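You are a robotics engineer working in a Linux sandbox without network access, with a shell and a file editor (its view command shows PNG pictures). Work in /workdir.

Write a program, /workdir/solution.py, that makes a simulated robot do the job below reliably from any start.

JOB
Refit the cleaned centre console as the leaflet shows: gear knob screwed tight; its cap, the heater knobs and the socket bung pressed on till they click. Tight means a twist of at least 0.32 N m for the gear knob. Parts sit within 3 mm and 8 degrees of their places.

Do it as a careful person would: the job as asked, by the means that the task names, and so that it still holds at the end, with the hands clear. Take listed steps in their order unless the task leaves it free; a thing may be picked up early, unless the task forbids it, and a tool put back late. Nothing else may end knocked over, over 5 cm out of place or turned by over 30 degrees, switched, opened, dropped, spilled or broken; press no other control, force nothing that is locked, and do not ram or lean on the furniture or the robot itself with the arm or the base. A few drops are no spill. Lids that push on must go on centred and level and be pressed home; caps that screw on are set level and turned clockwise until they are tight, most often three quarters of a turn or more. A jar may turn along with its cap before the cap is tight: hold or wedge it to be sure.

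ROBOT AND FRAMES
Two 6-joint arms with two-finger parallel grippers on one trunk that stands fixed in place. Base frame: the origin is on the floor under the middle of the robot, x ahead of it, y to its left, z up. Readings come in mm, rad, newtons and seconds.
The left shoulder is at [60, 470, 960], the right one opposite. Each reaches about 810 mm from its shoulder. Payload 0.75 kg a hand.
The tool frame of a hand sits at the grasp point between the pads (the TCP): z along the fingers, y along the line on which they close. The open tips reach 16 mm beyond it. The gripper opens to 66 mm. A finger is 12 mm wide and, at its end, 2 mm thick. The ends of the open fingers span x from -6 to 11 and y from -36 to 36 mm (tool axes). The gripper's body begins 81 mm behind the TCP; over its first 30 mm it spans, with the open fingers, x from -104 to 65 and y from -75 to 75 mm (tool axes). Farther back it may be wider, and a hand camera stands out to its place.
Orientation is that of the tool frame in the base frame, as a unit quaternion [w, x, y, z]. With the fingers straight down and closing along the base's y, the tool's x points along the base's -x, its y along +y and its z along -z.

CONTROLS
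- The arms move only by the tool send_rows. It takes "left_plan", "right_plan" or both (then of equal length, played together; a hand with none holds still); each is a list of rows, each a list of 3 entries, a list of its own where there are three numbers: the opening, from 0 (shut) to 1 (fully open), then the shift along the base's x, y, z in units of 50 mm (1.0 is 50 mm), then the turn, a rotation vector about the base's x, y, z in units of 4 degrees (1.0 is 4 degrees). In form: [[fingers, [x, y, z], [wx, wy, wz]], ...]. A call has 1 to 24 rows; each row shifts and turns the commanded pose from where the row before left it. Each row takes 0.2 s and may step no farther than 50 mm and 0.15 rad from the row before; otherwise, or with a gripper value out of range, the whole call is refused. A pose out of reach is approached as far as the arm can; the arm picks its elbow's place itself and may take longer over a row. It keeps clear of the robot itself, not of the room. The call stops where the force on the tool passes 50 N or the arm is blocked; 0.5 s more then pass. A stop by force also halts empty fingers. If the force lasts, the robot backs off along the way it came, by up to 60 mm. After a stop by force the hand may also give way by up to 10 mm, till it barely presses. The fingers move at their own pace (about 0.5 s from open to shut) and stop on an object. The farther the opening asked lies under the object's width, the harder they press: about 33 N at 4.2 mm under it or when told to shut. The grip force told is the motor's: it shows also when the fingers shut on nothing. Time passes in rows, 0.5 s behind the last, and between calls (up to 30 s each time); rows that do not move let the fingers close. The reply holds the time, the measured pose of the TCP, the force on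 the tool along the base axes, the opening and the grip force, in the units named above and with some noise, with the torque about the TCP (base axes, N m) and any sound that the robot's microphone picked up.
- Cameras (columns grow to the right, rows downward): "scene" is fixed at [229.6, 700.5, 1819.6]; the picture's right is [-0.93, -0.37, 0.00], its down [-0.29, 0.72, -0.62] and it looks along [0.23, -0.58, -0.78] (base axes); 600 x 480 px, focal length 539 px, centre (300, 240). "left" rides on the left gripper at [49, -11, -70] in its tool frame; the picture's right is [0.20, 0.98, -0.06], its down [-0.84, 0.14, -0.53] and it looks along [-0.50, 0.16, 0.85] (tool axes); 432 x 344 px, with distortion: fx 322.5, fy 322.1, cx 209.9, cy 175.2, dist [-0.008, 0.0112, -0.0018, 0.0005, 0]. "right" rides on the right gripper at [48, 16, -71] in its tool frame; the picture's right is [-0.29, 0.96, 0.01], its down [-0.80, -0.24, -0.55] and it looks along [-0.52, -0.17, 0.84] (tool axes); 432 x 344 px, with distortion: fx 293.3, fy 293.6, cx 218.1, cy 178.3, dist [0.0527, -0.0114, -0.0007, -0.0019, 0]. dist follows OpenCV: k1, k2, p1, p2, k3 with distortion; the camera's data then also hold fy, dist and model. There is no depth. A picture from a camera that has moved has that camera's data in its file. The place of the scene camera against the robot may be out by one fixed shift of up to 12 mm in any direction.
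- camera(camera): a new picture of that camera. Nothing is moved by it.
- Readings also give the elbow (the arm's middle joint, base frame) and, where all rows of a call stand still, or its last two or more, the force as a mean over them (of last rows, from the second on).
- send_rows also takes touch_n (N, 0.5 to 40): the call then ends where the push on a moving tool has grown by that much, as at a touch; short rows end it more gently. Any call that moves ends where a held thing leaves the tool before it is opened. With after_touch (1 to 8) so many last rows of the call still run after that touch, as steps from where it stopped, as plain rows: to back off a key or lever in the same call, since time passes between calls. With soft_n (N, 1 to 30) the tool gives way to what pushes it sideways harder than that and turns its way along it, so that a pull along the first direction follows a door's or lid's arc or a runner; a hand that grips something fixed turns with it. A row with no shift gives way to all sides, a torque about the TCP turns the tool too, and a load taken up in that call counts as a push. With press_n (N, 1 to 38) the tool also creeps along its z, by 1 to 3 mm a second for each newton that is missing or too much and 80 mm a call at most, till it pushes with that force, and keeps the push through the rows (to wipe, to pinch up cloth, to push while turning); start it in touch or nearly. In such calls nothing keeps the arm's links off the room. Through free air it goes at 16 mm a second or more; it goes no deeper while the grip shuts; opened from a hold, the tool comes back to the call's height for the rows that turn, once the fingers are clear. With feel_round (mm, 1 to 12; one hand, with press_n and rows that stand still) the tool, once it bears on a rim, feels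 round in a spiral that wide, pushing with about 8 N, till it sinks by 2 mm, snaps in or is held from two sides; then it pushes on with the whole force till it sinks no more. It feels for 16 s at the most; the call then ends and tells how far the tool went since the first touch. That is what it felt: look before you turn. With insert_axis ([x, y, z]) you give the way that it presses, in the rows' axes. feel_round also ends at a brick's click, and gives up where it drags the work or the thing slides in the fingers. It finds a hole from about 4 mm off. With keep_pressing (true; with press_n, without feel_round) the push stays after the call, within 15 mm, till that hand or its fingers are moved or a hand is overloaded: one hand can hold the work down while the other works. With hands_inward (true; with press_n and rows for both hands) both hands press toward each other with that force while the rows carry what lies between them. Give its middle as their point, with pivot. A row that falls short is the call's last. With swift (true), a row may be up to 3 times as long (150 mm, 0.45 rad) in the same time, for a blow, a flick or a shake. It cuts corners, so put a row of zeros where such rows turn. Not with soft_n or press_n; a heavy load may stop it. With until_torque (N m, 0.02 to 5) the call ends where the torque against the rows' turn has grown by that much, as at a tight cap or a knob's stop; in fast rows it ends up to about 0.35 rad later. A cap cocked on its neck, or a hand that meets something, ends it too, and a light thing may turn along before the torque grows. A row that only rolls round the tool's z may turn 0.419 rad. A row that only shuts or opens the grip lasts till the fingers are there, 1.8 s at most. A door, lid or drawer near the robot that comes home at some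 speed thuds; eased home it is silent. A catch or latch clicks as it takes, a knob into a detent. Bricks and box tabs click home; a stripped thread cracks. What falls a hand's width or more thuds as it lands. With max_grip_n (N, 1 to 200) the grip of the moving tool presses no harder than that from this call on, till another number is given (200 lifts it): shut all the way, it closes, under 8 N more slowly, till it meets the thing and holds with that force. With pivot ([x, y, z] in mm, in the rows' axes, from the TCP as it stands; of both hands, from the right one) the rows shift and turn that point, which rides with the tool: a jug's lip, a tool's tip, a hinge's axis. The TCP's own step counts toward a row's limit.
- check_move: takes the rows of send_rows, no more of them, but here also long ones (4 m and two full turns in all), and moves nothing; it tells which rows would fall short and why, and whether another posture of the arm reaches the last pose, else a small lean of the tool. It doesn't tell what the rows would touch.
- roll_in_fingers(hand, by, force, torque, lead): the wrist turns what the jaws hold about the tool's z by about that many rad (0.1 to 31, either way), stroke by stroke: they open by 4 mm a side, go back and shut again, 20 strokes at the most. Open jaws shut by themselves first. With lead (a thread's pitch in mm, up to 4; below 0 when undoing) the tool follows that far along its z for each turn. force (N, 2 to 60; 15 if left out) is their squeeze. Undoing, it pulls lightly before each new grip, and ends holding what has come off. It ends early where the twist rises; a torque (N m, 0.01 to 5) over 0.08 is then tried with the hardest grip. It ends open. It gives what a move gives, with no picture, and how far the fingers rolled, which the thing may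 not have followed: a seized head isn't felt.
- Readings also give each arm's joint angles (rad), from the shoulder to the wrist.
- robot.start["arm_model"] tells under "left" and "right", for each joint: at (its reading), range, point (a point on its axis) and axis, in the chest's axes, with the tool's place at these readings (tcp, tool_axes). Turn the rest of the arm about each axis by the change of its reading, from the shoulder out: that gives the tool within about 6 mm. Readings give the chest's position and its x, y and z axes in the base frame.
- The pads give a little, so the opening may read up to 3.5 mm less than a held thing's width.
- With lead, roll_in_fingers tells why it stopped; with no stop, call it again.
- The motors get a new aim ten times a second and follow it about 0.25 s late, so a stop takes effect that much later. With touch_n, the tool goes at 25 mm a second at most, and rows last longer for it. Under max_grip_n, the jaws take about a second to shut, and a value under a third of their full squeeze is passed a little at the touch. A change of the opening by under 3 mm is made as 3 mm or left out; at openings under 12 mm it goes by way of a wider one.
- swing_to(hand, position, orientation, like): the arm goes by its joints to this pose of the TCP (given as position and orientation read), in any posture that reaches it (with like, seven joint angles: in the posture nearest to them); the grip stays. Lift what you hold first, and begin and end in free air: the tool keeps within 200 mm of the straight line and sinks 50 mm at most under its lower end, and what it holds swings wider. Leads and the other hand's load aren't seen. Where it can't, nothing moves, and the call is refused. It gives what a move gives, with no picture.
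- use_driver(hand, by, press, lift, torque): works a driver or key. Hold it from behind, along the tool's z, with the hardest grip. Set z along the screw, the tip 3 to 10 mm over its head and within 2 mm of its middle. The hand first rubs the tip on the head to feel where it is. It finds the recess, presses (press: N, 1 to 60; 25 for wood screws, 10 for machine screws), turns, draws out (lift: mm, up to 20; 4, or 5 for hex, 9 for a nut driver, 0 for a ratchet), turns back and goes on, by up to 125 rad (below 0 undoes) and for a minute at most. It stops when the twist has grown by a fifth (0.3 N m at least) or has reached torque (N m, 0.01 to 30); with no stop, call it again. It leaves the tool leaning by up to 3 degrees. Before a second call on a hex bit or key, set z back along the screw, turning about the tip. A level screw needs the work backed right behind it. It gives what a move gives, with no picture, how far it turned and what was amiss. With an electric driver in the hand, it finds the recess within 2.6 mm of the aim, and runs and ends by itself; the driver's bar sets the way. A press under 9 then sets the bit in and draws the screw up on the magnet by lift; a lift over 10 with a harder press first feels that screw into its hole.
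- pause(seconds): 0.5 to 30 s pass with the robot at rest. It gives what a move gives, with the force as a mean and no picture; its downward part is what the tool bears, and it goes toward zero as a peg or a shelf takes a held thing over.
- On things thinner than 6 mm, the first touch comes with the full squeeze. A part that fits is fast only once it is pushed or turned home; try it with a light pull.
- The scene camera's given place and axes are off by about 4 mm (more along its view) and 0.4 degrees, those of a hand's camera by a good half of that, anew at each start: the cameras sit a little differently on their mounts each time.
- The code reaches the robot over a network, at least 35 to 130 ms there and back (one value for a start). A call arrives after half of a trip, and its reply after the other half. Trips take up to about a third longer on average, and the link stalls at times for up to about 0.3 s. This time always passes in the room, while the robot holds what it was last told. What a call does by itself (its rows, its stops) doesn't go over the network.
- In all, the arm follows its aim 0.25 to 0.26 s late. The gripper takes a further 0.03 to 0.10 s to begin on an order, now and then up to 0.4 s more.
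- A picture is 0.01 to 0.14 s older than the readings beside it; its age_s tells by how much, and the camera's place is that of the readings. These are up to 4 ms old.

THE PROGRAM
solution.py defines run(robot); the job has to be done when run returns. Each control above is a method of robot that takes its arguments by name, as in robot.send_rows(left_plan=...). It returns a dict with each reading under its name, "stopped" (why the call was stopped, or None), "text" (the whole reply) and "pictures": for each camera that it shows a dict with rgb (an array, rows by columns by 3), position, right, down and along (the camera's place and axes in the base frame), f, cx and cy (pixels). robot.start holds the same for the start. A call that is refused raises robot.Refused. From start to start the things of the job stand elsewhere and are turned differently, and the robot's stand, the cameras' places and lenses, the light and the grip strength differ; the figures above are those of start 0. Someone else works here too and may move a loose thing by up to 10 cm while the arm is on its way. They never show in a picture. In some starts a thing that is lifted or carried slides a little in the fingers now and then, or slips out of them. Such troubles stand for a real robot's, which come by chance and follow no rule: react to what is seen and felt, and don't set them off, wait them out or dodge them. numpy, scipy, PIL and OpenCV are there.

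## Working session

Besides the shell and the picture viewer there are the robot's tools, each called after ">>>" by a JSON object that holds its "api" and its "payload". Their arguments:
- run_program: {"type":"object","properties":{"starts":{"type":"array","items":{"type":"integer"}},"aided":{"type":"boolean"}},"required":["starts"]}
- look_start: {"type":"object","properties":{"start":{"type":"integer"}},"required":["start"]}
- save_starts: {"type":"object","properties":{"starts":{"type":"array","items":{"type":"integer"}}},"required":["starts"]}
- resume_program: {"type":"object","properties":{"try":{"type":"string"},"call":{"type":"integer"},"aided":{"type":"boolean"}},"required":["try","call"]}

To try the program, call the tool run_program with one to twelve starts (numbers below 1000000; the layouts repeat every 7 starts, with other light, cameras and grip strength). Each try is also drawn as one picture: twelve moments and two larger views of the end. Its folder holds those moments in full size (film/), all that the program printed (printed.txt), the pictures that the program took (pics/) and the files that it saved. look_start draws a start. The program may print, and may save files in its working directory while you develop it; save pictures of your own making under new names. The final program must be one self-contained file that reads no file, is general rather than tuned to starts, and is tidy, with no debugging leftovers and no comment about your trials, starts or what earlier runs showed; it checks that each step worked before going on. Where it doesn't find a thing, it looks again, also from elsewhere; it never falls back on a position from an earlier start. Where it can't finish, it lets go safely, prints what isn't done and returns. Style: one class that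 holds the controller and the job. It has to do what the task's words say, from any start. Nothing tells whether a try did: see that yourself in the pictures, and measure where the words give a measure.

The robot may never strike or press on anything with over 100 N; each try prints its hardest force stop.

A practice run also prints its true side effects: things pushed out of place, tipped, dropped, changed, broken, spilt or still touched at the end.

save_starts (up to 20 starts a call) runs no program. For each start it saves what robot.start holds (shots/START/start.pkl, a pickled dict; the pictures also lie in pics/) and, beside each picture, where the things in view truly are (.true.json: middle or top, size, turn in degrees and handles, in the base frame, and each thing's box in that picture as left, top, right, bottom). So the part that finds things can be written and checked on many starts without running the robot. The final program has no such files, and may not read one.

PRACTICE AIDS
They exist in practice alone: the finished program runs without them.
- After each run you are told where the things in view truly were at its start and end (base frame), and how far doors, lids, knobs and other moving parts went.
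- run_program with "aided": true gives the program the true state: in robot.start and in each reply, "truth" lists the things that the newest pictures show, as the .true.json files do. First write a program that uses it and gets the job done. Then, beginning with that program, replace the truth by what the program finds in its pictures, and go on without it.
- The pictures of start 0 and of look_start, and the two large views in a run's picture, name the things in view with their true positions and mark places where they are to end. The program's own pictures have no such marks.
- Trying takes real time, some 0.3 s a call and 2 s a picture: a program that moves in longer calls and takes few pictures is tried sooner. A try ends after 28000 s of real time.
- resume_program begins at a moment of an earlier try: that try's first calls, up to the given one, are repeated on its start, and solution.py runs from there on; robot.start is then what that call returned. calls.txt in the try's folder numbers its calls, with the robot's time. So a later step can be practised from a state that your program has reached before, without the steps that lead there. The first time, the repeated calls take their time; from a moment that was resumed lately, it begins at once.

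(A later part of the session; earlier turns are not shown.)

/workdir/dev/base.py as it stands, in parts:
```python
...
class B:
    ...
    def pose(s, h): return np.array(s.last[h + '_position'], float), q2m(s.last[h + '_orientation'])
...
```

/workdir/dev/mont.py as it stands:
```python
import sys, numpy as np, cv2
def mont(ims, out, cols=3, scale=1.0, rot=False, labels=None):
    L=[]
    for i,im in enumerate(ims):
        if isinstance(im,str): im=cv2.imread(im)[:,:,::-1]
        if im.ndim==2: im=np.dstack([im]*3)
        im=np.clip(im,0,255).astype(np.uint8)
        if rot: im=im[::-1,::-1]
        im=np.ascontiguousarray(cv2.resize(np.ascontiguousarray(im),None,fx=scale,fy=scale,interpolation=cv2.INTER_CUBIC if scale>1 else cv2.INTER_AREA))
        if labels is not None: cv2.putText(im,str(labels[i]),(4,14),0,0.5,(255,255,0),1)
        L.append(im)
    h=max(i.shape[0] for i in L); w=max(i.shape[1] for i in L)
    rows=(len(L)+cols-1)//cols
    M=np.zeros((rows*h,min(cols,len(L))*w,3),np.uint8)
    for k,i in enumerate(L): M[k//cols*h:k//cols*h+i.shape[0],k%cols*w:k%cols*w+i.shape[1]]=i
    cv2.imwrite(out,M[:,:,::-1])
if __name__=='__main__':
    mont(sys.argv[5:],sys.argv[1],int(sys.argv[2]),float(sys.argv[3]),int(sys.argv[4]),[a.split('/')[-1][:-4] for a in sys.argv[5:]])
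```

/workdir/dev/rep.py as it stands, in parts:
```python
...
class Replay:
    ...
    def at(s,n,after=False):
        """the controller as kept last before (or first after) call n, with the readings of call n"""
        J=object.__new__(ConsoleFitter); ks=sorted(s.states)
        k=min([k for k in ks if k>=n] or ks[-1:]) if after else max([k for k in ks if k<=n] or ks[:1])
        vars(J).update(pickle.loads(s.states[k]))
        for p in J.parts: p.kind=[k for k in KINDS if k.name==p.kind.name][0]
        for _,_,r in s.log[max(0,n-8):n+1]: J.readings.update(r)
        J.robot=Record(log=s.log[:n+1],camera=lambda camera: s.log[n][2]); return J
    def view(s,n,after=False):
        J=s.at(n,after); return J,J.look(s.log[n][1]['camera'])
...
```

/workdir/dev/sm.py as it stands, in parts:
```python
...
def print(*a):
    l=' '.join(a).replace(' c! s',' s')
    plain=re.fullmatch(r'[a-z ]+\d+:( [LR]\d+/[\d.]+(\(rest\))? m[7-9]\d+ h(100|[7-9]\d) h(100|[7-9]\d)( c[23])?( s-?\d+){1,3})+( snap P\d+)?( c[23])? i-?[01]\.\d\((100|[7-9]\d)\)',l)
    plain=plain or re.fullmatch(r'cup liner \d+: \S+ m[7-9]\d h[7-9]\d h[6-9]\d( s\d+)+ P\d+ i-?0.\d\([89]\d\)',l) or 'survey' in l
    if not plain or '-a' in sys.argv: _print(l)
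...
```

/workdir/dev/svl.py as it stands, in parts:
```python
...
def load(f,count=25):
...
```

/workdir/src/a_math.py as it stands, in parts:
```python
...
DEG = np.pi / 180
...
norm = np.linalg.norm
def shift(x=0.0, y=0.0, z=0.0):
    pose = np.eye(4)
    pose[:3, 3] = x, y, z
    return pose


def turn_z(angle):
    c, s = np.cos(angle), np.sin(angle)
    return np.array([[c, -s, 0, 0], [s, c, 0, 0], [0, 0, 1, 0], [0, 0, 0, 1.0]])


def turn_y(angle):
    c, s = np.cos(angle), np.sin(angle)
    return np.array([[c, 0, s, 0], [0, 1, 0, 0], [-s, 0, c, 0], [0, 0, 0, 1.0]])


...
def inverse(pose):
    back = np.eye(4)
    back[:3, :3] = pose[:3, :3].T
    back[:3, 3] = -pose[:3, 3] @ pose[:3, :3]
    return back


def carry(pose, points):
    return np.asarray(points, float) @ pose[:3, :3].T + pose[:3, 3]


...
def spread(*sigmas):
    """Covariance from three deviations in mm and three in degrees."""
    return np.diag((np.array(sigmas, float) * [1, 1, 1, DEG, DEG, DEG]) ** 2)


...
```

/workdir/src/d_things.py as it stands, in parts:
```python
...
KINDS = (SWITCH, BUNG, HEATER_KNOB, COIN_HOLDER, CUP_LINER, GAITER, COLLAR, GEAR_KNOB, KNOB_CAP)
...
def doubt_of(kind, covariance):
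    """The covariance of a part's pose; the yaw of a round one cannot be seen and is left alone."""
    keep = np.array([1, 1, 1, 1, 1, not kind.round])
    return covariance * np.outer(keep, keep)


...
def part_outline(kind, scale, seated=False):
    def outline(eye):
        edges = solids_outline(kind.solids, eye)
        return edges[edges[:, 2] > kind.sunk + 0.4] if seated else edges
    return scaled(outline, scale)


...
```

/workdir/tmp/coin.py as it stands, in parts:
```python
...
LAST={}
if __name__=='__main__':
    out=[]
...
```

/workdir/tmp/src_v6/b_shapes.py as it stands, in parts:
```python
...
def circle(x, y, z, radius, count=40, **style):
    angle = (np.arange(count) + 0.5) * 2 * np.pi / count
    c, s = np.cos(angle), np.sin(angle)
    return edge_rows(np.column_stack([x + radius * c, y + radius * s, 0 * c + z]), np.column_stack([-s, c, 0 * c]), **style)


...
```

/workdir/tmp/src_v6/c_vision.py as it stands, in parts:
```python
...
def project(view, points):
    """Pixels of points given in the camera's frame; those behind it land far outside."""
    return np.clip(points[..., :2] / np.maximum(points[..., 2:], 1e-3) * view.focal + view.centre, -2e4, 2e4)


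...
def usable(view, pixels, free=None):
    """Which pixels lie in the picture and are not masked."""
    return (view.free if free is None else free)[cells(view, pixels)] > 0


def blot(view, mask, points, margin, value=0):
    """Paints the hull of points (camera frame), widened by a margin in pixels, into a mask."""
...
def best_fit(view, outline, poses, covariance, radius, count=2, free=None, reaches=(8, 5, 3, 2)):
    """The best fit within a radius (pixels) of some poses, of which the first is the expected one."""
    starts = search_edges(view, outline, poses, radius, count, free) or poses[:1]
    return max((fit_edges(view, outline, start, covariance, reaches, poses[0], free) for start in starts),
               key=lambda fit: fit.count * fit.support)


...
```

>>> {"api": "run_program", "payload": {"starts": [51,52,53,54,55,56,57], "aided": true}}

```text
start 51: the program did not end by itself; ended at 1714 s after 1215 calls; force stops 1, the hardest at 56 N; side effects: console gaiter was dropped, not set down; picture: runs/032_start51/film.png
truly, at the start (base frame, mm): centre console middle [584.0, -61.0, 803.0], turned -88.0 degrees; red switch middle [415.0, 225.0, 755.0], turned -100.0 degrees; blue switch middle [364.0, 31.0, 755.0], turned -50.0 degrees; white switch middle [478.0, 332.0, 755.0], turned -52.0 degrees; orange switch middle [317.0, 90.0, 755.0], turned -109.0 degrees; yellow switch middle [420.0, 319.0, 755.0], turned -87.0 degrees; green switch middle [309.0, 242.0, 755.0], turned -79.0 degrees; cup liner middle [477.0, -387.0, 766.0], turned -85.0 degrees; cup liner middle [543.0, -533.0, 766.0], turned -80.0 degrees; coin holder middle [662.0, -495.0, 756.0], turned -74.0 degrees; gear gaiter middle [602.0, -405.0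, 769.0], turned -73.0 degrees; gaiter collar middle [681.0, 296.0, 746.0], turned -103.0 degrees; gear knob middle [743.0, -304.0, 765.0], turned -68.0 degrees; knob cap middle [673.0, -346.0, 749.0], turned -90.0 degrees; heater knob middle [557.0, 239.0, 751.0], turned -44.0 degrees; heater knob middle [475.0, 240.0, 751.0], turned -80.0 degrees
truly, at the end (base frame, mm): centre console middle [587.0, -61.0, 803.0], turned -88.0 degrees; red switch middle [540.0, 55.0, 787.0], turned -88.0 degrees; blue switch middle [584.0, 57.0, 787.0], turned -89.0 degrees; white switch middle [628.0, 58.0, 787.0], turned -87.0 degrees; orange switch middle [426.0, -234.0, 755.0], turned -55.0 degrees; yellow switch middle [589.0, -105.0, 787.0], turned -88.0 degrees; green switch middle [633.0, -104.0, 787.0], turned -88.0 degrees; cup liner middle [631.0, -171.0, 776.0], turned 5.0 degrees; cup liner middle [549.0, -173.0, 776.0], turned -43.0 degrees; coin holder middle [593.0, -240.0, 786.0], turned -88.0 degrees; gear gaiter middle [632.0, -206.0, 830.0], turned -82.0 degrees; gaiter collar middle [681.0, 296.0, 746.0], turned -103.0 degrees; gear knob middle [743.0, -304.0, 765.0], turned -68.0 degrees; knob cap middle [673.0, -346.0, 749.0], turned -90.0 degrees; heater knob middle [635.0, 118.0, 799.0], turned 38.0 degrees; heater knob middle [530.0, 115.0, 799.0], turned -94.0 degrees
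no hand can take the orange switch where it lies

start 52: the program ran to its end; ended at 3625 s after 2636 calls; force stops 0; side effects: none; picture: runs/032_start52/film.png
truly, at the start (base frame, mm): centre console middle [522.0, -181.0, 791.0], turned -97.0 degrees; red switch middle [495.0, 214.0, 748.0], turned -105.0 degrees; blue switch middle [420.0, 96.0, 748.0], turned -105.0 degrees; green switch middle [418.0, 150.0, 748.0], turned -90.0 degrees; orange switch middle [513.0, 100.0, 748.0], turned -92.0 degrees; yellow switch middle [481.0, 318.0, 748.0], turned -94.0 degrees; white switch middle [617.0, 313.0, 748.0], turned -129.0 degrees; cup liner middle [369.0, -329.0, 758.0], turned -71.0 degrees; cup liner middle [361.0, -419.0, 758.0], turned -81.0 degrees; coin holder middle [512.0, -556.0, 749.0], turned -101.0 degrees; gear gaiter middle [470.0, -457.0, 761.0], turned -87.0 degrees; gaiter collar middle [740.0, 256.0, 740.0], turned -99.0 degrees; gear knob middle [625.0, -442.0, 757.0], turned -112.0 degrees; knob cap middle [726.0, -423.0, 742.0], turned -79.0 degrees; heater knob middle [550.0, 194.0, 745.0], turned -93.0 degrees; heater knob middle [550.0, 248.0, 745.0], turned -77.0 degrees
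truly, at the end (base frame, mm): centre console middle [523.0, -181.0, 791.0], turned -97.0 degrees; red switch middle [496.0, -70.0, 777.0], turned -97.0 degrees; blue switch middle [536.0, -75.0, 777.0], turned -98.0 degrees; green switch middle [576.0, -81.0, 777.0], turned -97.0 degrees; orange switch middle [479.0, -215.0, 777.0], turned -97.0 degrees; yellow switch middle [518.0, -220.0, 777.0], turned -98.0 degrees; cup liner middle [475.0, -275.0, 767.0], turned -70.0 degrees; cup liner middle [547.0, -284.0, 767.0], turned -66.0 degrees; coin holder middle [504.0, -341.0, 776.0], turned -97.0 degrees; gear gaiter middle [527.0, -147.0, 798.0], turned -97.0 degrees; gaiter collar middle [528.0, -148.0, 828.0], turned 60.0 degrees; gear knob middle [542.0, -191.0, 801.0], turned 145.0 degrees; knob cap middle [481.0, -169.0, 786.0], turned 39.0 degrees; heater knob middle [500.0, 242.0, 745.0], turned -169.0 degrees; heater knob middle [590.0, -29.0, 788.0], turned -153.0 degrees; socket bung middle [554.0, -55.0, 792.0], turned 157.0 degrees
the socket bung was not found
the heater knob would not go home
the gear knob was not found
the knob cap would not go home
real 3084s

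start 53: the program ran to its end; ended at 2895 s after 1680 calls; force stops 2, the hardest at 54 N; side effects: console knob on the floor; picture: runs/032_start53/film.png
truly, at the start (base frame, mm): centre console middle [521.0, -13.0, 800.0], turned -101.0 degrees; red switch middle [483.0, 301.0, 755.0], turned -80.0 degrees; blue switch middle [365.0, 231.0, 755.0], turned -118.0 degrees; green switch middle [384.0, 312.0, 755.0], turned -123.0 degrees; orange switch middle [415.0, 217.0, 755.0], turned -96.0 degrees; white switch middle [503.0, 344.0, 755.0], turned -81.0 degrees; yellow switch middle [414.0, 414.0, 755.0], turned -79.0 degrees; cup liner middle [493.0, -314.0, 766.0], turned -74.0 degrees; cup liner middle [506.0, -438.0, 766.0], turned -46.0 degrees; coin holder middle [619.0, -435.0, 756.0], turned -90.0 degrees; gear gaiter middle [587.0, -311.0, 769.0], turned -81.0 degrees; gaiter collar middle [647.0, 392.0, 747.0], turned -94.0 degrees; gear knob middle [686.0, -283.0, 765.0], turned -115.0 degrees; knob cap middle [675.0, -363.0, 750.0], turned -101.0 degrees; heater knob middle [678.0, 161.0, 752.0], turned -48.0 degrees; heater knob middle [586.0, 262.0, 752.0], turned -66.0 degrees
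truly, at the end (base frame, mm): centre console middle [522.0, -13.0, 800.0], turned -101.0 degrees; red switch middle [502.0, 101.0, 785.0], turned -100.0 degrees; blue switch middle [542.0, 94.0, 785.0], turned -100.0 degrees; green switch middle [583.0, 86.0, 785.0], turned -101.0 degrees; orange switch middle [450.0, -22.0, 799.0], turned -95.0 degrees; white switch middle [514.0, -53.0, 785.0], turned -101.0 degrees; yellow switch middle [554.0, -61.0, 785.0], turned -101.0 degrees; cup liner middle [465.0, -106.0, 774.0], turned -55.0 degrees; cup liner middle [538.0, -120.0, 774.0], turned -17.0 degrees; coin holder middle [568.0, -252.0, 758.0], turned -78.0 degrees; gear gaiter middle [529.0, 20.0, 806.0], turned -101.0 degrees; gaiter collar middle [554.0, 81.0, 799.0], turned 58.0 degrees; knob cap middle [536.0, -60.0, 802.0], turned 1.0 degrees; heater knob middle [600.0, 138.0, 796.0], turned -89.0 degrees; heater knob middle [494.0, 122.0, 803.0], turned 48.0 degrees; socket bung middle [552.0, 147.0, 786.0], turned 41.0 degrees
the heater knob would not go home
no hand can take the coin holder where it lies
no hand can take the collar where it lies
the gear knob was not found
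the knob cap was not found
real 2321s

start 54: the program ran to its end; ended at 3935 s after 2105 calls; force stops 1, the hardest at 50 N; side effects: console crown on the floor; picture: runs/032_start54/film.png
truly, at the start (base frame, mm): centre console middle [497.0, -20.0, 805.0], turned -91.0 degrees; red switch middle [423.0, 317.0, 761.0], turned -93.0 degrees; blue switch middle [360.0, 195.0, 761.0], turned -85.0 degrees; green switch middle [377.0, 373.0, 761.0], turned -73.0 degrees; orange switch middle [449.0, 256.0, 761.0], turned -83.0 degrees; white switch middle [461.0, 412.0, 761.0], turned -102.0 degrees; yellow switch middle [384.0, 453.0, 761.0], turned -110.0 degrees; cup liner middle [435.0, -297.0, 771.0], turned -97.0 degrees; cup liner middle [437.0, -403.0, 771.0], turned -79.0 degrees; coin holder middle [589.0, -416.0, 762.0], turned -103.0 degrees; gear gaiter middle [558.0, -323.0, 774.0], turned -76.0 degrees; gaiter collar middle [618.0, 451.0, 753.0], turned -57.0 degrees; gear knob middle [665.0, -291.0, 770.0], turned -88.0 degrees; knob cap middle [733.0, -366.0, 755.0], turned -99.0 degrees; heater knob middle [541.0, 326.0, 758.0], turned -88.0 degrees; heater knob middle [541.0, 407.0, 758.0], turned -66.0 degrees
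truly, at the end (base frame, mm): centre console middle [497.0, -22.0, 805.0], turned -91.0 degrees; red switch middle [329.0, 304.0, 761.0], turned -30.0 degrees; blue switch middle [499.0, 90.0, 800.0], turned -143.0 degrees; green switch middle [539.0, 86.0, 791.0], turned -91.0 degrees; orange switch middle [456.0, -61.0, 791.0], turned -91.0 degrees; white switch middle [497.0, -62.0, 791.0], turned -91.0 degrees; yellow switch middle [538.0, -63.0, 791.0], turned -91.0 degrees; cup liner middle [459.0, -123.0, 781.0], turned -81.0 degrees; cup liner middle [533.0, -125.0, 780.0], turned -49.0 degrees; coin holder middle [496.0, -186.0, 790.0], turned -91.0 degrees; gear gaiter middle [727.0, -103.0, 771.0], turned 129.0 degrees; gaiter collar middle [498.0, 12.0, 791.0], turned -117.0 degrees; gear knob middle [639.0, -36.0, 768.0], turned 137.0 degrees; heater knob middle [548.0, 141.0, 802.0], turned -104.0 degrees; heater knob middle [412.0, 308.0, 764.0], turned -130.0 degrees; socket bung middle [500.0, 142.0, 791.0], turned -79.0 degrees
the heater knob would not go home
the gaiter was not found
the collar would not go home
the gear knob was not found
the knob cap was not found
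real 3244s

start 55: the program did not end by itself; ended at 2347 s after 1678 calls; force stops 0; side effects: none; picture: runs/032_start55/film.png
truly, at the start (base frame, mm): centre console middle [533.0, -30.0, 785.0], turned -69.0 degrees; red switch middle [468.0, 206.0, 742.0], turned -73.0 degrees; blue switch middle [380.0, 196.0, 742.0], turned -72.0 degrees; green switch middle [403.0, 279.0, 742.0], turned -90.0 degrees; orange switch middle [320.0, 217.0, 742.0], turned -73.0 degrees; white switch middle [280.0, 336.0, 742.0], turned -113.0 degrees; yellow switch middle [332.0, 343.0, 742.0], turned -44.0 degrees; cup liner middle [410.0, -238.0, 753.0], turned -56.0 degrees; cup liner middle [479.0, -333.0, 753.0], turned -49.0 degrees; coin holder middle [572.0, -411.0, 743.0], turned -46.0 degrees; gear gaiter middle [572.0, -288.0, 755.0], turned -58.0 degrees; gaiter collar middle [668.0, 382.0, 735.0], turned -70.0 degrees; gear knob middle [675.0, -252.0, 752.0], turned -99.0 degrees; knob cap middle [744.0, -391.0, 737.0], turned -107.0 degrees; heater knob middle [523.0, 309.0, 740.0], turned -83.0 degrees; heater knob middle [570.0, 346.0, 740.0], turned -102.0 degrees
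truly, at the end (base frame, mm): centre console middle [534.0, -29.0, 785.0], turned -69.0 degrees; green switch middle [558.0, 48.0, 784.0], turned -15.0 degrees; white switch middle [548.0, -66.0, 771.0], turned -69.0 degrees; yellow switch middle [585.0, -52.0, 771.0], turned -68.0 degrees; cup liner middle [602.0, -107.0, 761.0], turned -136.0 degrees; coin holder middle [572.0, -411.0, 743.0], turned -46.0 degrees; gear gaiter middle [522.0, 2.0, 792.0], turned -69.0 degrees; gaiter collar middle [522.0, 1.0, 822.0], turned -70.0 degrees; gear knob middle [601.0, -106.0, 767.0], turned -85.0 degrees; knob cap middle [567.0, -34.0, 785.0], turned 137.0 degrees; leaflet middle [867.0, -85.0, 864.0], turned -84.0 degrees
the socket bung would not go home
the heater knob would not go home
no hand can take the cup liner where it lies
no hand can take the coin holder where it lies
the gear knob was not found

start 56: the program ran to its end; ended at 3198 s after 1776 calls; force stops 1, the hardest at 50 N; side effects: console crown on the floor; picture: runs/032_start56/film.png
truly, at the start (base frame, mm): centre console middle [547.0, -70.0, 805.0], turned -80.0 degrees; red switch middle [545.0, 271.0, 755.0], turned -105.0 degrees; blue switch middle [446.0, 196.0, 755.0], turned -82.0 degrees; yellow switch middle [451.0, 373.0, 755.0], turned -102.0 degrees; orange switch middle [515.0, 212.0, 755.0], turned -132.0 degrees; green switch middle [519.0, 332.0, 755.0], turned -91.0 degrees; white switch middle [487.0, 259.0, 755.0], turned -85.0 degrees; cup liner middle [488.0, -359.0, 767.0], turned -78.0 degrees; cup liner middle [411.0, -478.0, 767.0], turned -82.0 degrees; coin holder middle [538.0, -497.0, 757.0], turned -74.0 degrees; gear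 gaiter middle [605.0, -371.0, 771.0], turned -100.0 degrees; gaiter collar middle [746.0, 319.0, 747.0], turned -89.0 degrees; gear knob middle [731.0, -341.0, 766.0], turned -93.0 degrees; knob cap middle [705.0, -502.0, 749.0], turned -100.0 degrees; heater knob middle [642.0, 216.0, 752.0], turned -97.0 degrees; heater knob middle [620.0, 314.0, 752.0], turned -83.0 degrees
truly, at the end (base frame, mm): centre console middle [547.0, -70.0, 805.0], turned -80.0 degrees; red switch middle [482.0, 41.0, 789.0], turned -81.0 degrees; blue switch middle [527.0, 49.0, 789.0], turned -80.0 degrees; yellow switch middle [572.0, 56.0, 789.0], turned -81.0 degrees; orange switch middle [509.0, -122.0, 789.0], turned -80.0 degrees; green switch middle [555.0, -115.0, 789.0], turned -80.0 degrees; white switch middle [599.0, -107.0, 789.0], turned -81.0 degrees; cup liner middle [526.0, -188.0, 777.0], turned -63.0 degrees; cup liner middle [606.0, -175.0, 777.0], turned 8.0 degrees; coin holder middle [577.0, -250.0, 788.0], turned -80.0 degrees; gear gaiter middle [556.0, -77.0, 828.0], turned -83.0 degrees; gaiter collar middle [541.0, -33.0, 800.0], turned -114.0 degrees; gear knob middle [541.0, -33.0, 889.0], turned -79.0 degrees; heater knob middle [570.0, 118.0, 801.0], turned -113.0 degrees; heater knob middle [463.0, 100.0, 801.0], turned 148.0 degrees; socket bung middle [499.0, 73.0, 803.0], turned -24.0 degrees
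the socket bung was not found
the gaiter was not found
the collar would not go home
the knob cap was not found
real 2740s

start 57: the program ran to its end; ended at 4225 s after 2270 calls; force stops 2, the hardest at 61 N; side effects: none; picture: runs/032_start57/film.png
truly, at the start (base frame, mm): centre console middle [504.0, -127.0, 789.0], turned -76.0 degrees; red switch middle [351.0, 226.0, 743.0], turned -100.0 degrees; blue switch middle [277.0, 12.0, 743.0], turned -88.0 degrees; yellow switch middle [360.0, 342.0, 743.0], turned -91.0 degrees; orange switch middle [253.0, 59.0, 743.0], turned -126.0 degrees; green switch middle [316.0, 84.0, 743.0], turned -124.0 degrees; white switch middle [307.0, 281.0, 743.0], turned -97.0 degrees; cup liner middle [373.0, -375.0, 754.0], turned -84.0 degrees; cup liner middle [423.0, -473.0, 754.0], turned -51.0 degrees; coin holder middle [608.0, -531.0, 744.0], turned -64.0 degrees; gear gaiter middle [548.0, -406.0, 757.0], turned -70.0 degrees; gaiter collar middle [599.0, 325.0, 735.0], turned -51.0 degrees; gear knob middle [723.0, -258.0, 753.0], turned -103.0 degrees; knob cap middle [722.0, -393.0, 738.0], turned -93.0 degrees; heater knob middle [429.0, 133.0, 740.0], turned -87.0 degrees; heater knob middle [446.0, 207.0, 740.0], turned -114.0 degrees
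truly, at the end (base frame, mm): centre console middle [501.0, -127.0, 789.0], turned -77.0 degrees; red switch middle [437.0, -29.0, 774.0], turned -77.0 degrees; blue switch middle [477.0, -20.0, 774.0], turned -78.0 degrees; yellow switch middle [518.0, -10.0, 774.0], turned -77.0 degrees; green switch middle [471.0, -122.0, 785.0], turned -89.0 degrees; white switch middle [551.0, -158.0, 774.0], turned -78.0 degrees; cup liner middle [488.0, -234.0, 787.0], turned -49.0 degrees; cup liner middle [561.0, -219.0, 763.0], turned -22.0 degrees; coin holder middle [539.0, -290.0, 773.0], turned -77.0 degrees; gear gaiter middle [491.0, -95.0, 821.0], turned -77.0 degrees; gaiter collar middle [499.0, 289.0, 735.0], turned -14.0 degrees; gear knob middle [612.0, -156.0, 750.0], turned 26.0 degrees; knob cap middle [681.0, -72.0, 738.0], turned -52.0 degrees; heater knob middle [417.0, 24.0, 785.0], turned -90.0 degrees; heater knob middle [513.0, 45.0, 785.0], turned -148.0 degrees; socket bung middle [465.0, 34.0, 774.0], turned -73.0 degrees
no hand can take the green switch where it lies
the cup liner was not found
the gaiter was not found
no hand can take the collar where it lies
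the gear knob was not found
no hand can take the knob cap where it lies
real 3994s
```

```bash
cd /workdir; ls runs/032_start51 | grep -v '^o0' | head -30; tail -3 runs/032_start51/calls.txt | cut -c1-300; ls -la runs/032_start55 | grep -v ' o[01]' | head; tail -3 runs/032_start55/calls.txt | cut -c1-300; ls runs/032_start55 | tail -8; free -m; python dev/sm.py 032_start52 032_start53 | cut -c1-700
```

```text
calls.txt
film
film.png
o1013i.jpg
o1016m.jpg
o1019m.jpg
o1030h.jpg
pics
printed.txt
solution.py
1213 1710.5 s camera
1214 1713.5 s send_rows
1215 1713.6 s camera
total 10504
drwxr-xr-x   4 agent agent    4096 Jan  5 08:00 .
drwxr-xr-x 110 agent agent    4096 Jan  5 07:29 ..
-rw-r--r--   1 agent agent   37347 Jan  1  1970 calls.txt
drwxr-xr-x   2 agent agent    4096 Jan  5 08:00 film
-rw-r--r--   1 agent agent 1452877 Jan  1  1970 film.png
drwxr-xr-x   2 agent agent   28672 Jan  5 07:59 pics
-rw-r--r--   1 agent agent     188 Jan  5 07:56 printed.txt
-rw-r--r--   1 agent agent  112803 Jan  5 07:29 solution.py
1676 2343.0 s camera
1677 2347.2 s send_rows
1678 2347.3 s camera
o1361m.jpg
o1372h.jpg
o1559m.jpg
o1568h.jpg
o1574i.jpg
pics
printed.txt
solution.py
               total        used        free      shared  buff/cache   available
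Mem:            3983         398        2969          13         888        3585
Swap:              0           0           0
== 032_start52
green switch 84: L0/0.3(rest) m83 h96 DROP11/11@101 SEARCH104 R28/2.8 m83 h92 h91 s12 s0 i0.4(97)
red switch 231: L0/0.3(rest) m87 h100 DROP17/17@249 SEARCH252 R12/1.4 m98 h99 h95 s1 i0.3(96)
socket bung 523: L32/4.1 m91 h84 DROP16/16@537 iinf(28)@545 SEARCH545 FAILED the socket bung was not found
heater knob 834: L20/2.1 m95 h94 DROP4/15@850 SEARCH853 L20/2.3 m61/t180 h73~5/t179 h67/t174 s15 s12 h54~4/t178 creep!906 s12 h48~6/t180 creep!921 s12 putback929 s2 L20/2.1 m56/t180 h72~5/t180 h67/t174 s11 h55/t175 s12 h54/t175 s12 putback1005 s-1 L20/2.0 m63/t180 h68~5/t179 h56/t174 s11 h52~2/t179 s14 h51~5/t179 creep!1078 s13 putback1086 s-1 L20/2.0 m54/t180 h69~4/t179 h56/t173 s12 h56/t177 s11 h57/t175 s11 putback1169 s-3 L20/2.0 m52/t180 h67~4/t180 h60/t174 s11 h60~4/t179 s14 h62~3/t178 s15 putback1246 s1 L20/2.0 m50/t180 h61~6/t179 h56/t174 s12 h53~7/t177 creep!1306 s11 h49~8/t177 creep!1322 s12 putback1331 s-4 L20/2.0 m51/t180 h67~4/t180 h52/t173 s12 h56/t178 s14 h53/t176 creep!1406 s1
coin holder 1788: R0/1.0 m99 h98 DROP5/15@1807 SEARCH1810 R0/1.0 m99 h97 h99 s0 i0.5(99)
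gaiter 1857: R8/0.5 m91 h91 DROP18/18@1873 i-0.3(95)
collar 1877: L40/5.6(rest) m92 h77~3 DROP11/24@1891 SEARCH1894 L-120/25.4(rest) m90/t90 h80/t91 h81/t81 s1 L-90/17.7(rest) m77/t90 h93/t90 h97/t83 s-0 L54/10.1(rest) m64/t90 h83~4/t90 h85~10/t10 putback1977 s0 L54/9.2(rest) m77/t90 h83~4/t90 h61 s1 L0/2.3(rest) m92 h84 h82 s-1 R8/2.1 m95 h87 h88~4 s22 s1 i-0.1(70)
gear knob 2101: R8/0.2 m90 h85 DROP16/18@2118 iinf(22)@2126/t104 SEARCH2126 FAILED the gear knob was not found
knob cap 2320: R28/2.3 m95 h98 DROP13/17@2333 c! iinf(48)@2341/t180 SEARCH2341 R16/2.7 m73/t180 h74/t179 h82~3/t179 s-4 P2 iinf(64)@2381/t180 R8/0.3 m83/t180 h82~3/t180 h84/t179 s-2 P2 iinf(72)@2409/t180 R12/0.3 m67/t180 h77~6/t178 h75/t178 s-3 P2 iinf(83)@2438/t180 R8/0.3 m78/t180 h80~4/t180 h78/t178 s-1 P3 iinf(71)@2468/t180 R12/0.3 m61/t180 h75!2480/t180 R12/0.3 m61/t180 h85!2501/t172 R12/0.3 m41!2507/t21 SEARCH2507 R4/4.6 m65/t21 h73~8/t21 h85~12/t14 putback2526 s-3 R20/3.1 m81/t18 creep!2553 R20/2.9 m82/t18 h74~8/t21 h73 s-3 P3 iinf(46)@2589/t175 SEARCH2589 R20/3.8 m71/t175 h87~5/t175 h79/t180 s-2 P2 iinf(35)@2634/t174 FAILED the knob cap would not go home
== 032_start53
green switch 76: L20/4.0 m94 h99 h91 s17 s15 s13 s0 i0.2(98)
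yellow switch 184: L0/0.2(rest) m97 h99 DROP20/20@197 SEARCH200 R24/2.5 m94 h96~3 h95 s1 i0.7(99)
orange switch 322: L32/4.3 m94 h97 DROP17/19@337 i0.8(69)
socket bung 341: L50/5.2(rest) m86 h74~5 <353 None thud> DROP23/24@354 SEARCH357 L-84/19.9(rest) m89 h93 h93 s-0 L60/6.1(rest) m79 <478 1 (left): F 51 N (the readings are from after the stop None> creep!478 L-90/20.4(rest) m88 h93 h92 s-1 L60/6.1(rest) m82 <527 1 (left): F 54 N (the readings are from after the stop None> creep!527 L-84/19.0(rest) m89 h92 h92 s-0 L60/6.1(rest) m80 h70 h48 s1 L8/1.2 m92 h92 h92 s10 s5 snap P33 i0.4(97)
heater knob 663: L32/5.9 m64 h28~3 h89 s10 s4 snap P15 i0.6(96)
heater knob 700: L4/1.0 m91 h97 DROP9/12@716 iinf(26)@724/t139 SEARCH724 L-120/20.4(rest) m43!730/t139 SEARCH730 L-114/20.0(rest) m46!737/t139 SEARCH737 L-114/20.1(rest) m47!745/t139 SEARCH745 L-114/20.0(rest) m45!753/t139 SEARCH753 L-114/20.2(rest) m42!761/t139 SEARCH761 L-114/20.2(rest) m46!768/t139 SEARCH768 L-114/20.1(rest) m46!775/t139 SEARCH775 L-114/20.2(rest) m42!782/t139 SEARCH782 L-120/20.4(rest) m47!789/t139 SEARCH789 L-114/20.1(rest) m48!796/t139 SEARCH796 L-120/20.3(rest) m48!803/t139 FAILED the heater knob would not go home
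cup liner 803: R8/1.9 m74 h85~3 h78 s30 P37 i0.1(90)
cup liner 860: R0/1.3 m86 h85 DROP14/15@877 i4.9(94)@881/t4 P47 i-0.4(95)
coin holder 914: R4/1.0 m53 h91~4 DROP10/17@927 SEARCH930 noroute aside gaiter m88 h85 h84 s-1 noroute aside gear knob m90 h88 h75 s-1 noroute FAILED no hand can take the coin holder where it lies
gaiter 1010: L28/2.0 m79 h84 <1025 None thud> DROP9/13@1026 SEARCH1029 L28/1.5 m84 h88 h89 s-1 i-0.4(86)
collar 1070: L24/4.1 m93 h97 DROP18/21@1083 iinf(73)@1087/t138 SEARCH1087 noroute aside heater knob FAILED no hand can take the collar where it lies
gear knob 1102: L28/1.6 m84 h90 <1116 None thud, thud, thud> DROP8/15@1117 SEARCH1120 FAILED the gear knob was not found
knob cap 1283: R32/3.9 m74 h92~4 <1299 None thud> DROP14/19@1300 SEARCH1303 R32/4.6 m49!1492/t128 SEARCH1492 FAILED the knob cap was not found
```

```bash
cd /workdir; cat runs/032_start51/printed.txt; echo ---; cat runs/032_start55/printed.txt; ls runs/032_start51/pics | tail -5;  ls runs/032_start51/pics | wc -l; awk '$1>1025' runs/032_start51/calls.txt | awk '{if ($2-p>12) print $0, $2-p; p=$2}'; echo; awk '$1>1570' runs/032_start55/calls.txt | awk '{if ($2-p>12) print $0, $2-p; p=$2}'; ls -la runs/032_start5[27]/log.pkl; dmesg 2>/dev/null | tail -3; cat /sys/fs/cgroup/memory.events 2>/dev/null; cat /sys/fs/cgroup/memory.max 2>/dev/null
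```

```text
no hand can take the orange switch where it lies
---
the socket bung would not go home
the heater knob would not go home
no hand can take the cup liner where it lies
no hand can take the coin holder where it lies
the gear knob was not found
970_right.png
977_right.json
977_right.png
979_right.json
979_right.png
464
1026 1299.4 s send_rows 1299.4
1102 1476.4 s send_rows 32.2
1158 1607.3 s send_rows 32.6

1571 2127.3 s send_rows 2127.3
1587 2167.3 s send_rows 14.5
1645 2290.0 s send_rows 21.5
-rw-r--r-- 1 agent agent 203753159 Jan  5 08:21 runs/032_start52/log.pkl
-rw-r--r-- 1 agent agent 302943723 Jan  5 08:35 runs/032_start57/log.pkl
```

```bash
cd /workdir; for s in 52 54 57; do echo == $s; grep "PART gear knob" -A30 runs/032_start$s/trace.txt | sed '/PART knob cap/,$d' | grep -E "cand|SEARCH" | cut -c1-200; done; cat > tmp/a4.py <<'E'
import sys; sys.path[:0]=['/workdir/dev']
from rep import *
import re
out=[]
for s in (52,53,54,56,57):
    R=Replay(f'032_start{s}'); name=None; done=set()
    for i,l in enumerate(R.trace):
        w=l.split()
        if w[:1]==['PART']: name=' '.join(w[1:-3]); idx=sum(x.startswith('PART') for x in R.trace[:i])
        if w[:1]==['SEARCH'] and idx not in done:
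            done.add(idx); n0=int(w[1]); nxt=next((x.split() for x in R.trace[i+1:] if x.split()[:1] in (['found'],['PART'])),None)
            n1=len(R.log)-1 if nxt is None else int(nxt[1] if nxt[0]=='found' else nxt[-3])
            J=R.at(n0); part=J.parts[idx]; tn={'gaiter':'gear gaiter','collar':'gaiter collar'}.get(name,name)
            T=[t for e in R.log[n0:n1+1] for t in e[2].get('truth',[]) if t['name']==tn and not any(q is not part and q.kind is part.kind and not q.lost and norm(q.pose[:2,3]-t['centre'][:2])<12 for q in J.parts)]
            if not T: print(s,name,'never seen'); continue
            t=T[-1]; vs=[]
            for n in range(n0+1,n1+1):
                if R.log[n][0]=='camera':
                    _,v=R.view(n); pt=carry(inverse(v.pose),t['centre'])
                    if not vs or usable(v,project(v,pt)) and norm(pt)<450 and len(vs)<6:
                        v.range=560; v.n=n; blot(v,v.free,carry(inverse(v.pose),J.screens[0]),2); del v.soft; vs.append(v)
            J.ground=J.ground[ConvexHull(J.ground[:,:2]).vertices]; del J.robot; J.readings.pop('pictures',0)
            out.append((s,idx,t,vs,vars(J))); print(s,name,t['centre'],t['tilt'],len(vs),' '.join(nxt or [])[-75:] if nxt and nxt[0]=='found' else 'NOT FOUND')
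pickle.dump(out,open('/workdir/tmp/drops.pkl','wb'))
E
cd tmp; python a4.py
```

```text
== 52
  SEARCH 2126 [ 522.1 -148.7  842.3]
    cand 1 socket bung 4058 0.49@[550 -56 791]/86 0.39@[569 -77 786]/77 0.38@[ 513 -195  778]/0
    cand 1 gear knob 3628 0.41@[ 542 -194  778]/0 0.41@[549 -51 796]/80 0.40@[545 -56 778]/0
    cand 5 socket bung 8190 0.47@[568 -77 785]/79 0.47@[566 -84 788]/87 0.45@[ 495 -184  785]/86
    cand 5 gear knob 9209 0.45@[569 -38 778]/0 0.44@[545 -57 777]/0 0.43@[ 540 -194  778]/0
    cand 28 socket bung 15875 0.50@[ 503 -224  778]/0 0.46@[482 -77 778]/0 0.43@[ 465 -219  778]/0
    cand 28 gear knob 26446 0.42@[ 424 -273  799]/76 0.42@[509 -92 778]/0 0.41@[ 450 -272  778]/0
    cand 24 socket bung 16519 0.54@[ 559 -219  785]/85 0.53@[ 559 -224  787]/84 0.48@[551 -53 792]/86
    cand 24 gear knob 27271 0.40@[577 -33 794]/81 0.37@[ 447 -238  778]/0 0.37@[ 426 -272  795]/82
    cand 30 socket bung 15441 0.52@[ 497 -223  777]/0 0.50@[538 -58 790]/80 0.49@[ 486 -184  788]/82
    cand 30 gear knob 25600 0.51@[555 -22 794]/82 0.45@[ 550 -201  821]/174 0.41@[544 -32 798]/79
== 54
  SEARCH 1636 [569.4 -77.2 891.5]
    cand 1 gaiter 3999 0.49@[475 -87 846]/178 0.40@[475 -89 846]/178 0.38@[499 -16 793]/0
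    cand 1 gear knob 4378 0.52@[617 -60 770]/89 0.52@[616 -55 767]/85 0.49@[613 -35 769]/84
    cand 5 gaiter 8731 0.45@[490   6 793]/0 0.40@[493   6 791]/0 0.40@[496 -11 791]/0
    cand 5 gear knob 7554 0.54@[616 -57 767]/85 0.46@[637 -49 749]/0 0.43@[529 107 793]/0
    cand 28 gaiter 33494 0.44@[455   7 794]/0 0.42@[454 -42 793]/0 0.42@[ 382 -138  790]/82
    cand 28 gear knob 21556 0.53@[620 -63 768]/91 0.48@[613 -53 769]/85 0.45@[635 -50 750]/0
    cand 28 gaiter 36422 0.51@[465 123 838]/179 0.48@[265 248 749]/0 0.46@[248 370 750]/0
    cand 28 gear knob 23127 0.56@[630 -73 768]/84 0.55@[619 -66 768]/85 0.50@[637 -53 749]/0
    cand 31 gaiter 35296 0.47@[453 -90 794]/0 0.47@[449 -94 794]/0 0.41@[ 336 -408  789]/80
    cand 31 gear knob 19947 0.37@[322 300 750]/0 0.37@[633 -40 749]/0 0.34@[448 -74 812]/83
== 57
  SEARCH 1958 [498.5 -78.2 847.4]
    cand 1 gaiter 3063 0.57@[451   4 827]/179 0.51@[447 -62 814]/80 0.45@[457  12 775]/0
    cand 1 gear knob 3361 0.45@[500 -22 775]/0 0.38@[476  21 795]/83 0.35@[498  34 775]/0
    cand 5 gaiter 7243 0.45@[497 -92 774]/0 0.44@[504 -81 775]/0 0.43@[499 -92 775]/0
    cand 5 gear knob 7759 0.39@[478  19 796]/79 0.38@[467  33 793]/80 0.37@[469 -27 775]/0
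    cand 25 gaiter 36843 0.52@[445  26 829]/176 0.49@[449  29 828]/178 0.46@[470 102 811]/84
    cand 25 gear knob 25041 0.42@[518 100 795]/83 0.37@[370  37 793]/80 0.35@[506 100 794]/80
    cand 25 gaiter 36815 0.63@[ 551 -328  822]/81 0.61@[ 551 -327  818]/81 0.56@[471 -36 825]/178
    cand 25 gear knob 24872 0.46@[ 552 -327  791]/87 0.44@[446  28 820]/175 0.40@[ 623 -151  731]/0
    cand 23 gaiter 38208 0.45@[ 462 -146  775]/0 0.45@[426   6 775]/0 0.44@[434 -44 774]/0
    cand 23 gear knob 26764 0.39@[538 101 794]/80 0.35@[489 302 731]/0 0.34@[ 613 -150  731]/0
52 green switch [392.0, 31.0, 748.0] 0 2 found 108 [390.6 30.4 734.9] tilt 0 TRUE-est [-0.9 -0.6 0.9] tilt 0
52 red switch [380.0, 23.0, 748.0] 0 1 found 254 [378.2 22.7 734.9] tilt 0 TRUE-est [-0.5 -0.4 0.7] tilt 0
52 socket bung [552.0, -55.0, 792.0] 180 6 NOT FOUND
52 heater knob [524.0, 227.0, 745.0] 180 2 found 857 [522.5 227.9 734.4] tilt 0 TRUE-est [-1.9 -0.9 1.1] tilt 180
52 coin holder [513.0, -554.0, 749.0] 0 1 found 1812 [ 515.8 -554.2 735.5] tilt 0 TRUE-est [-0. 0.9 0.6] tilt 0
52 collar [646.0, 93.0, 750.0] 90 2 found 1898 [641.8 93. 749. ] tilt 91 TRUE-est [-1.2 1.2 1.6] tilt 90
52 gear knob [542.0, -191.0, 801.0] 104 6 NOT FOUND
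52 knob cap [600.0, -139.0, 785.0] 180 2 found 2345 [ 598.6 -137.5 777.7] tilt 0 TRUE-est [ 1.9 -0.5 0.5] tilt 180
53 yellow switch [395.0, 59.0, 755.0] 0 1 found 202 [398.3 60.4 743. ] tilt 0 TRUE-est [ 0.4 -0.4 0.5] tilt 0
53 socket bung never seen
53 heater knob [493.0, 122.0, 803.0] 139 2 found 728 [499.7 124.2 808.8] tilt 173 TRUE-est [-2.6 -0.9 6.5] tilt 139
53 coin holder [568.0, -252.0, 758.0] 88 2 found 934 [ 578.3 -262.8 760.8] tilt 87 TRUE-est [-1.3 0.6 -0.6] tilt 88
53 gaiter [487.0, 49.0, 812.0] 0 2 found 1033 [491.4 51. 788. ] tilt 0 TRUE-est [-0. 0.4 0.6] tilt 0
53 collar [554.0, 81.0, 799.0] 138 2 found 1102 [555.9 86.7 797.3] tilt 76 TRUE-est [-1.3 -0.2 3.3] tilt 138
53 gear knob [-210.0, 565.0, 22.0] 74 1 NOT FOUND
53 knob cap [536.0, -60.0, 802.0] 128 6 found 1490 [547. -55.8 789.7] tilt 0 TRUE-est [-6.1 -1.5 7.7] tilt 128
54 yellow switch [367.0, 358.0, 761.0] 0 2 found 157 [368. 352.2 749.4] tilt 0 TRUE-est [-0.8 0.4 0.4] tilt 0
54 heater knob [455.0, 150.0, 808.0] 39 6 found 683 [459. 150.3 814.2] tilt 150 TRUE-est [-1.2 1.9 4.1] tilt 39
54 coin holder [580.0, -413.0, 762.0] 0 1 found 978 [ 576.3 -417.4 748.8] tilt 0 TRUE-est [2.7 1.1 1.8] tilt 0
54 gaiter [546.0, -97.0, 830.0] 0 6 NOT FOUND
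54 collar [537.0, 221.0, 753.0] 0 2 found 1258 [539.2 216.2 749.2] tilt 0 TRUE-est [-1.4 1.5 0.6] tilt 0
54 gear knob [639.0, -36.0, 768.0] 69 6 NOT FOUND
54 knob cap [734.0, -360.0, 755.0] 0 1 found 1861 [ 729.8 -365.9 749.8] tilt 0 TRUE-est [ 4.8 2.5 -0.1] tilt 0
56 yellow switch [397.0, 302.0, 755.0] 0 2 found 84 [395.9 303.3 741.4] tilt 0 TRUE-est [ 3.2 0.9 -1. ] tilt 0
56 red switch [545.0, 271.0, 755.0] 0 1 found 186 [545.4 272.7 740.1] tilt 0 TRUE-est [ 2.4 -0.4 -0.1] tilt 0
56 white switch [468.0, 179.0, 755.0] 0 2 found 243 [468.2 179.5 741.9] tilt 0 TRUE-est [ 2.2 1.2 -1.7] tilt 0
56 socket bung never seen
56 heater knob [619.0, 307.0, 759.0] 84 2 found 729 [609.1 308. 754.9] tilt 84 TRUE-est [ 2. -0.8 2.2] tilt 84
56 gaiter [556.0, -75.0, 827.0] 13 6 NOT FOUND
56 collar [745.0, 314.0, 747.0] 0 1 found 1211 [745.1 315.8 741.2] tilt 0 TRUE-est [ 3.1 -1.6 1. ] tilt 0
56 knob cap never seen
57 green switch [471.0, -114.0, 785.0] 75 2 found 290 [ 467.5 -105.1 782.3] tilt 72 TRUE-est [-4. 0.5 -1.9] tilt 75
57 socket bung never seen
57 cup liner [374.0, -373.0, 754.0] 0 1 found 547 [ 382. -366.8 730.4] tilt 0 TRUE-est [-1.1 1.9 -0.2] tilt 0
57 coin holder [609.0, -513.0, 744.0] 0 1 found 1033 [ 618.6 -507.6 731.4] tilt 0 TRUE-est [-1.3 3.8 -1.3] tilt 0
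57 gaiter [555.0, -398.0, 757.0] 0 1 found 1090 [ 563.9 -389.1 731.8] tilt 0 TRUE-est [-2. -0. -1.3] tilt 0
57 collar [590.0, -44.0, 735.0] 0 6 ound 1559 [ 317.8 -469.8 745.6] tilt 85 TRUE-est [271.8 433.7 -11.2] tilt 0
57 gear knob [612.0, -156.0, 750.0] 74 6 NOT FOUND
57 knob cap [721.0, -391.0, 738.0] 0 2 found 2160 [ 731.7 -379.5 730.5] tilt 0 TRUE-est [-3.7 -1.3 -0.1] tilt 0
```

```bash
cd /workdir/tmp; cat > dr.py <<'E'
import sys; sys.path[:0]=['/workdir/dev']
from rep import *
def cases(sel=None):
    for s,idx,t,vs,state in pickle.load(open('/workdir/tmp/drops.pkl','rb')):
        J=object.__new__(ConsoleFitter); vars(J).update(state)
        for p in J.parts: p.kind=[k for k in KINDS if k.name==p.kind.name][0]
        part=J.parts[idx]
        if sel and (s,part.kind.name) not in sel: continue
        J.parts=[p for p in J.parts if p is part or not p.lost]
        for v in vs: v.soft=cv2.GaussianBlur(v.rgb.astype('f4'),(0,0),.7)
        J.robot=Record(log=[('',{},{})]); yield s,J,part,t,vs
def tile(v,f,c,size=45):
    p=carry(inverse(v.pose),c); u=project(v,p); r=size*v.focal[0]/p[2]; z=130/r
    M=np.array([[z,0,130-z*u[0]],[0,z,130-z*u[1]]]); im=cv2.warpAffine((255*(v.rgb/255)**.7).astype('u1'),M,(260,260),flags=cv2.INTER_CUBIC)
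    if f is not None and f.count:
        for q,e in zip(project(v,carry(f.pose,f.edges[:,:3])),f.on_edge): cv2.circle(im,tuple(np.int32((M@[*q,1])*16).tolist()),16,(0,255,0) if e>.5 else (255,0,0),-1,16,4)
    im=np.ascontiguousarray(im[::-1,::-1]); cv2.putText(im,'%.2f'%f.support if f else '',(4,14),0,.5,(255,255,0)); return im
if __name__=='__main__':
    ims=[]
    for s,J,part,t,vs in cases([(54,'gear knob'),(57,'gear knob'),(52,'gear knob'),(52,'heater knob'),(52,'knob cap'),(52,'socket bung')]):
        k=part.kind; o=part_outline(k,J.scale)
        for v in sorted(vs[1:],key=lambda v:norm(v.pose[:3,3]-t['centre']))[:1]+vs[:1]:
            fs=[best_fit(v,o,[inverse(v.pose)@shift(*t['centre'])@turn_z(a*DEG)@turn_y(t['tilt']*DEG)@shift(z=-k.height*J.scale/2)],doubt_of(k,spread(3,3,3,5,5,0)),10,1) for a in range(0,360 if t['tilt']<175 else 1,15)]
            ims.append(tile(v,max(fs,key=lambda f:f.support),t['centre'],k.half[0]*2+5))
    mont(ims,'a.png',4)
E
python dr.py
```

```text
(no output)
```

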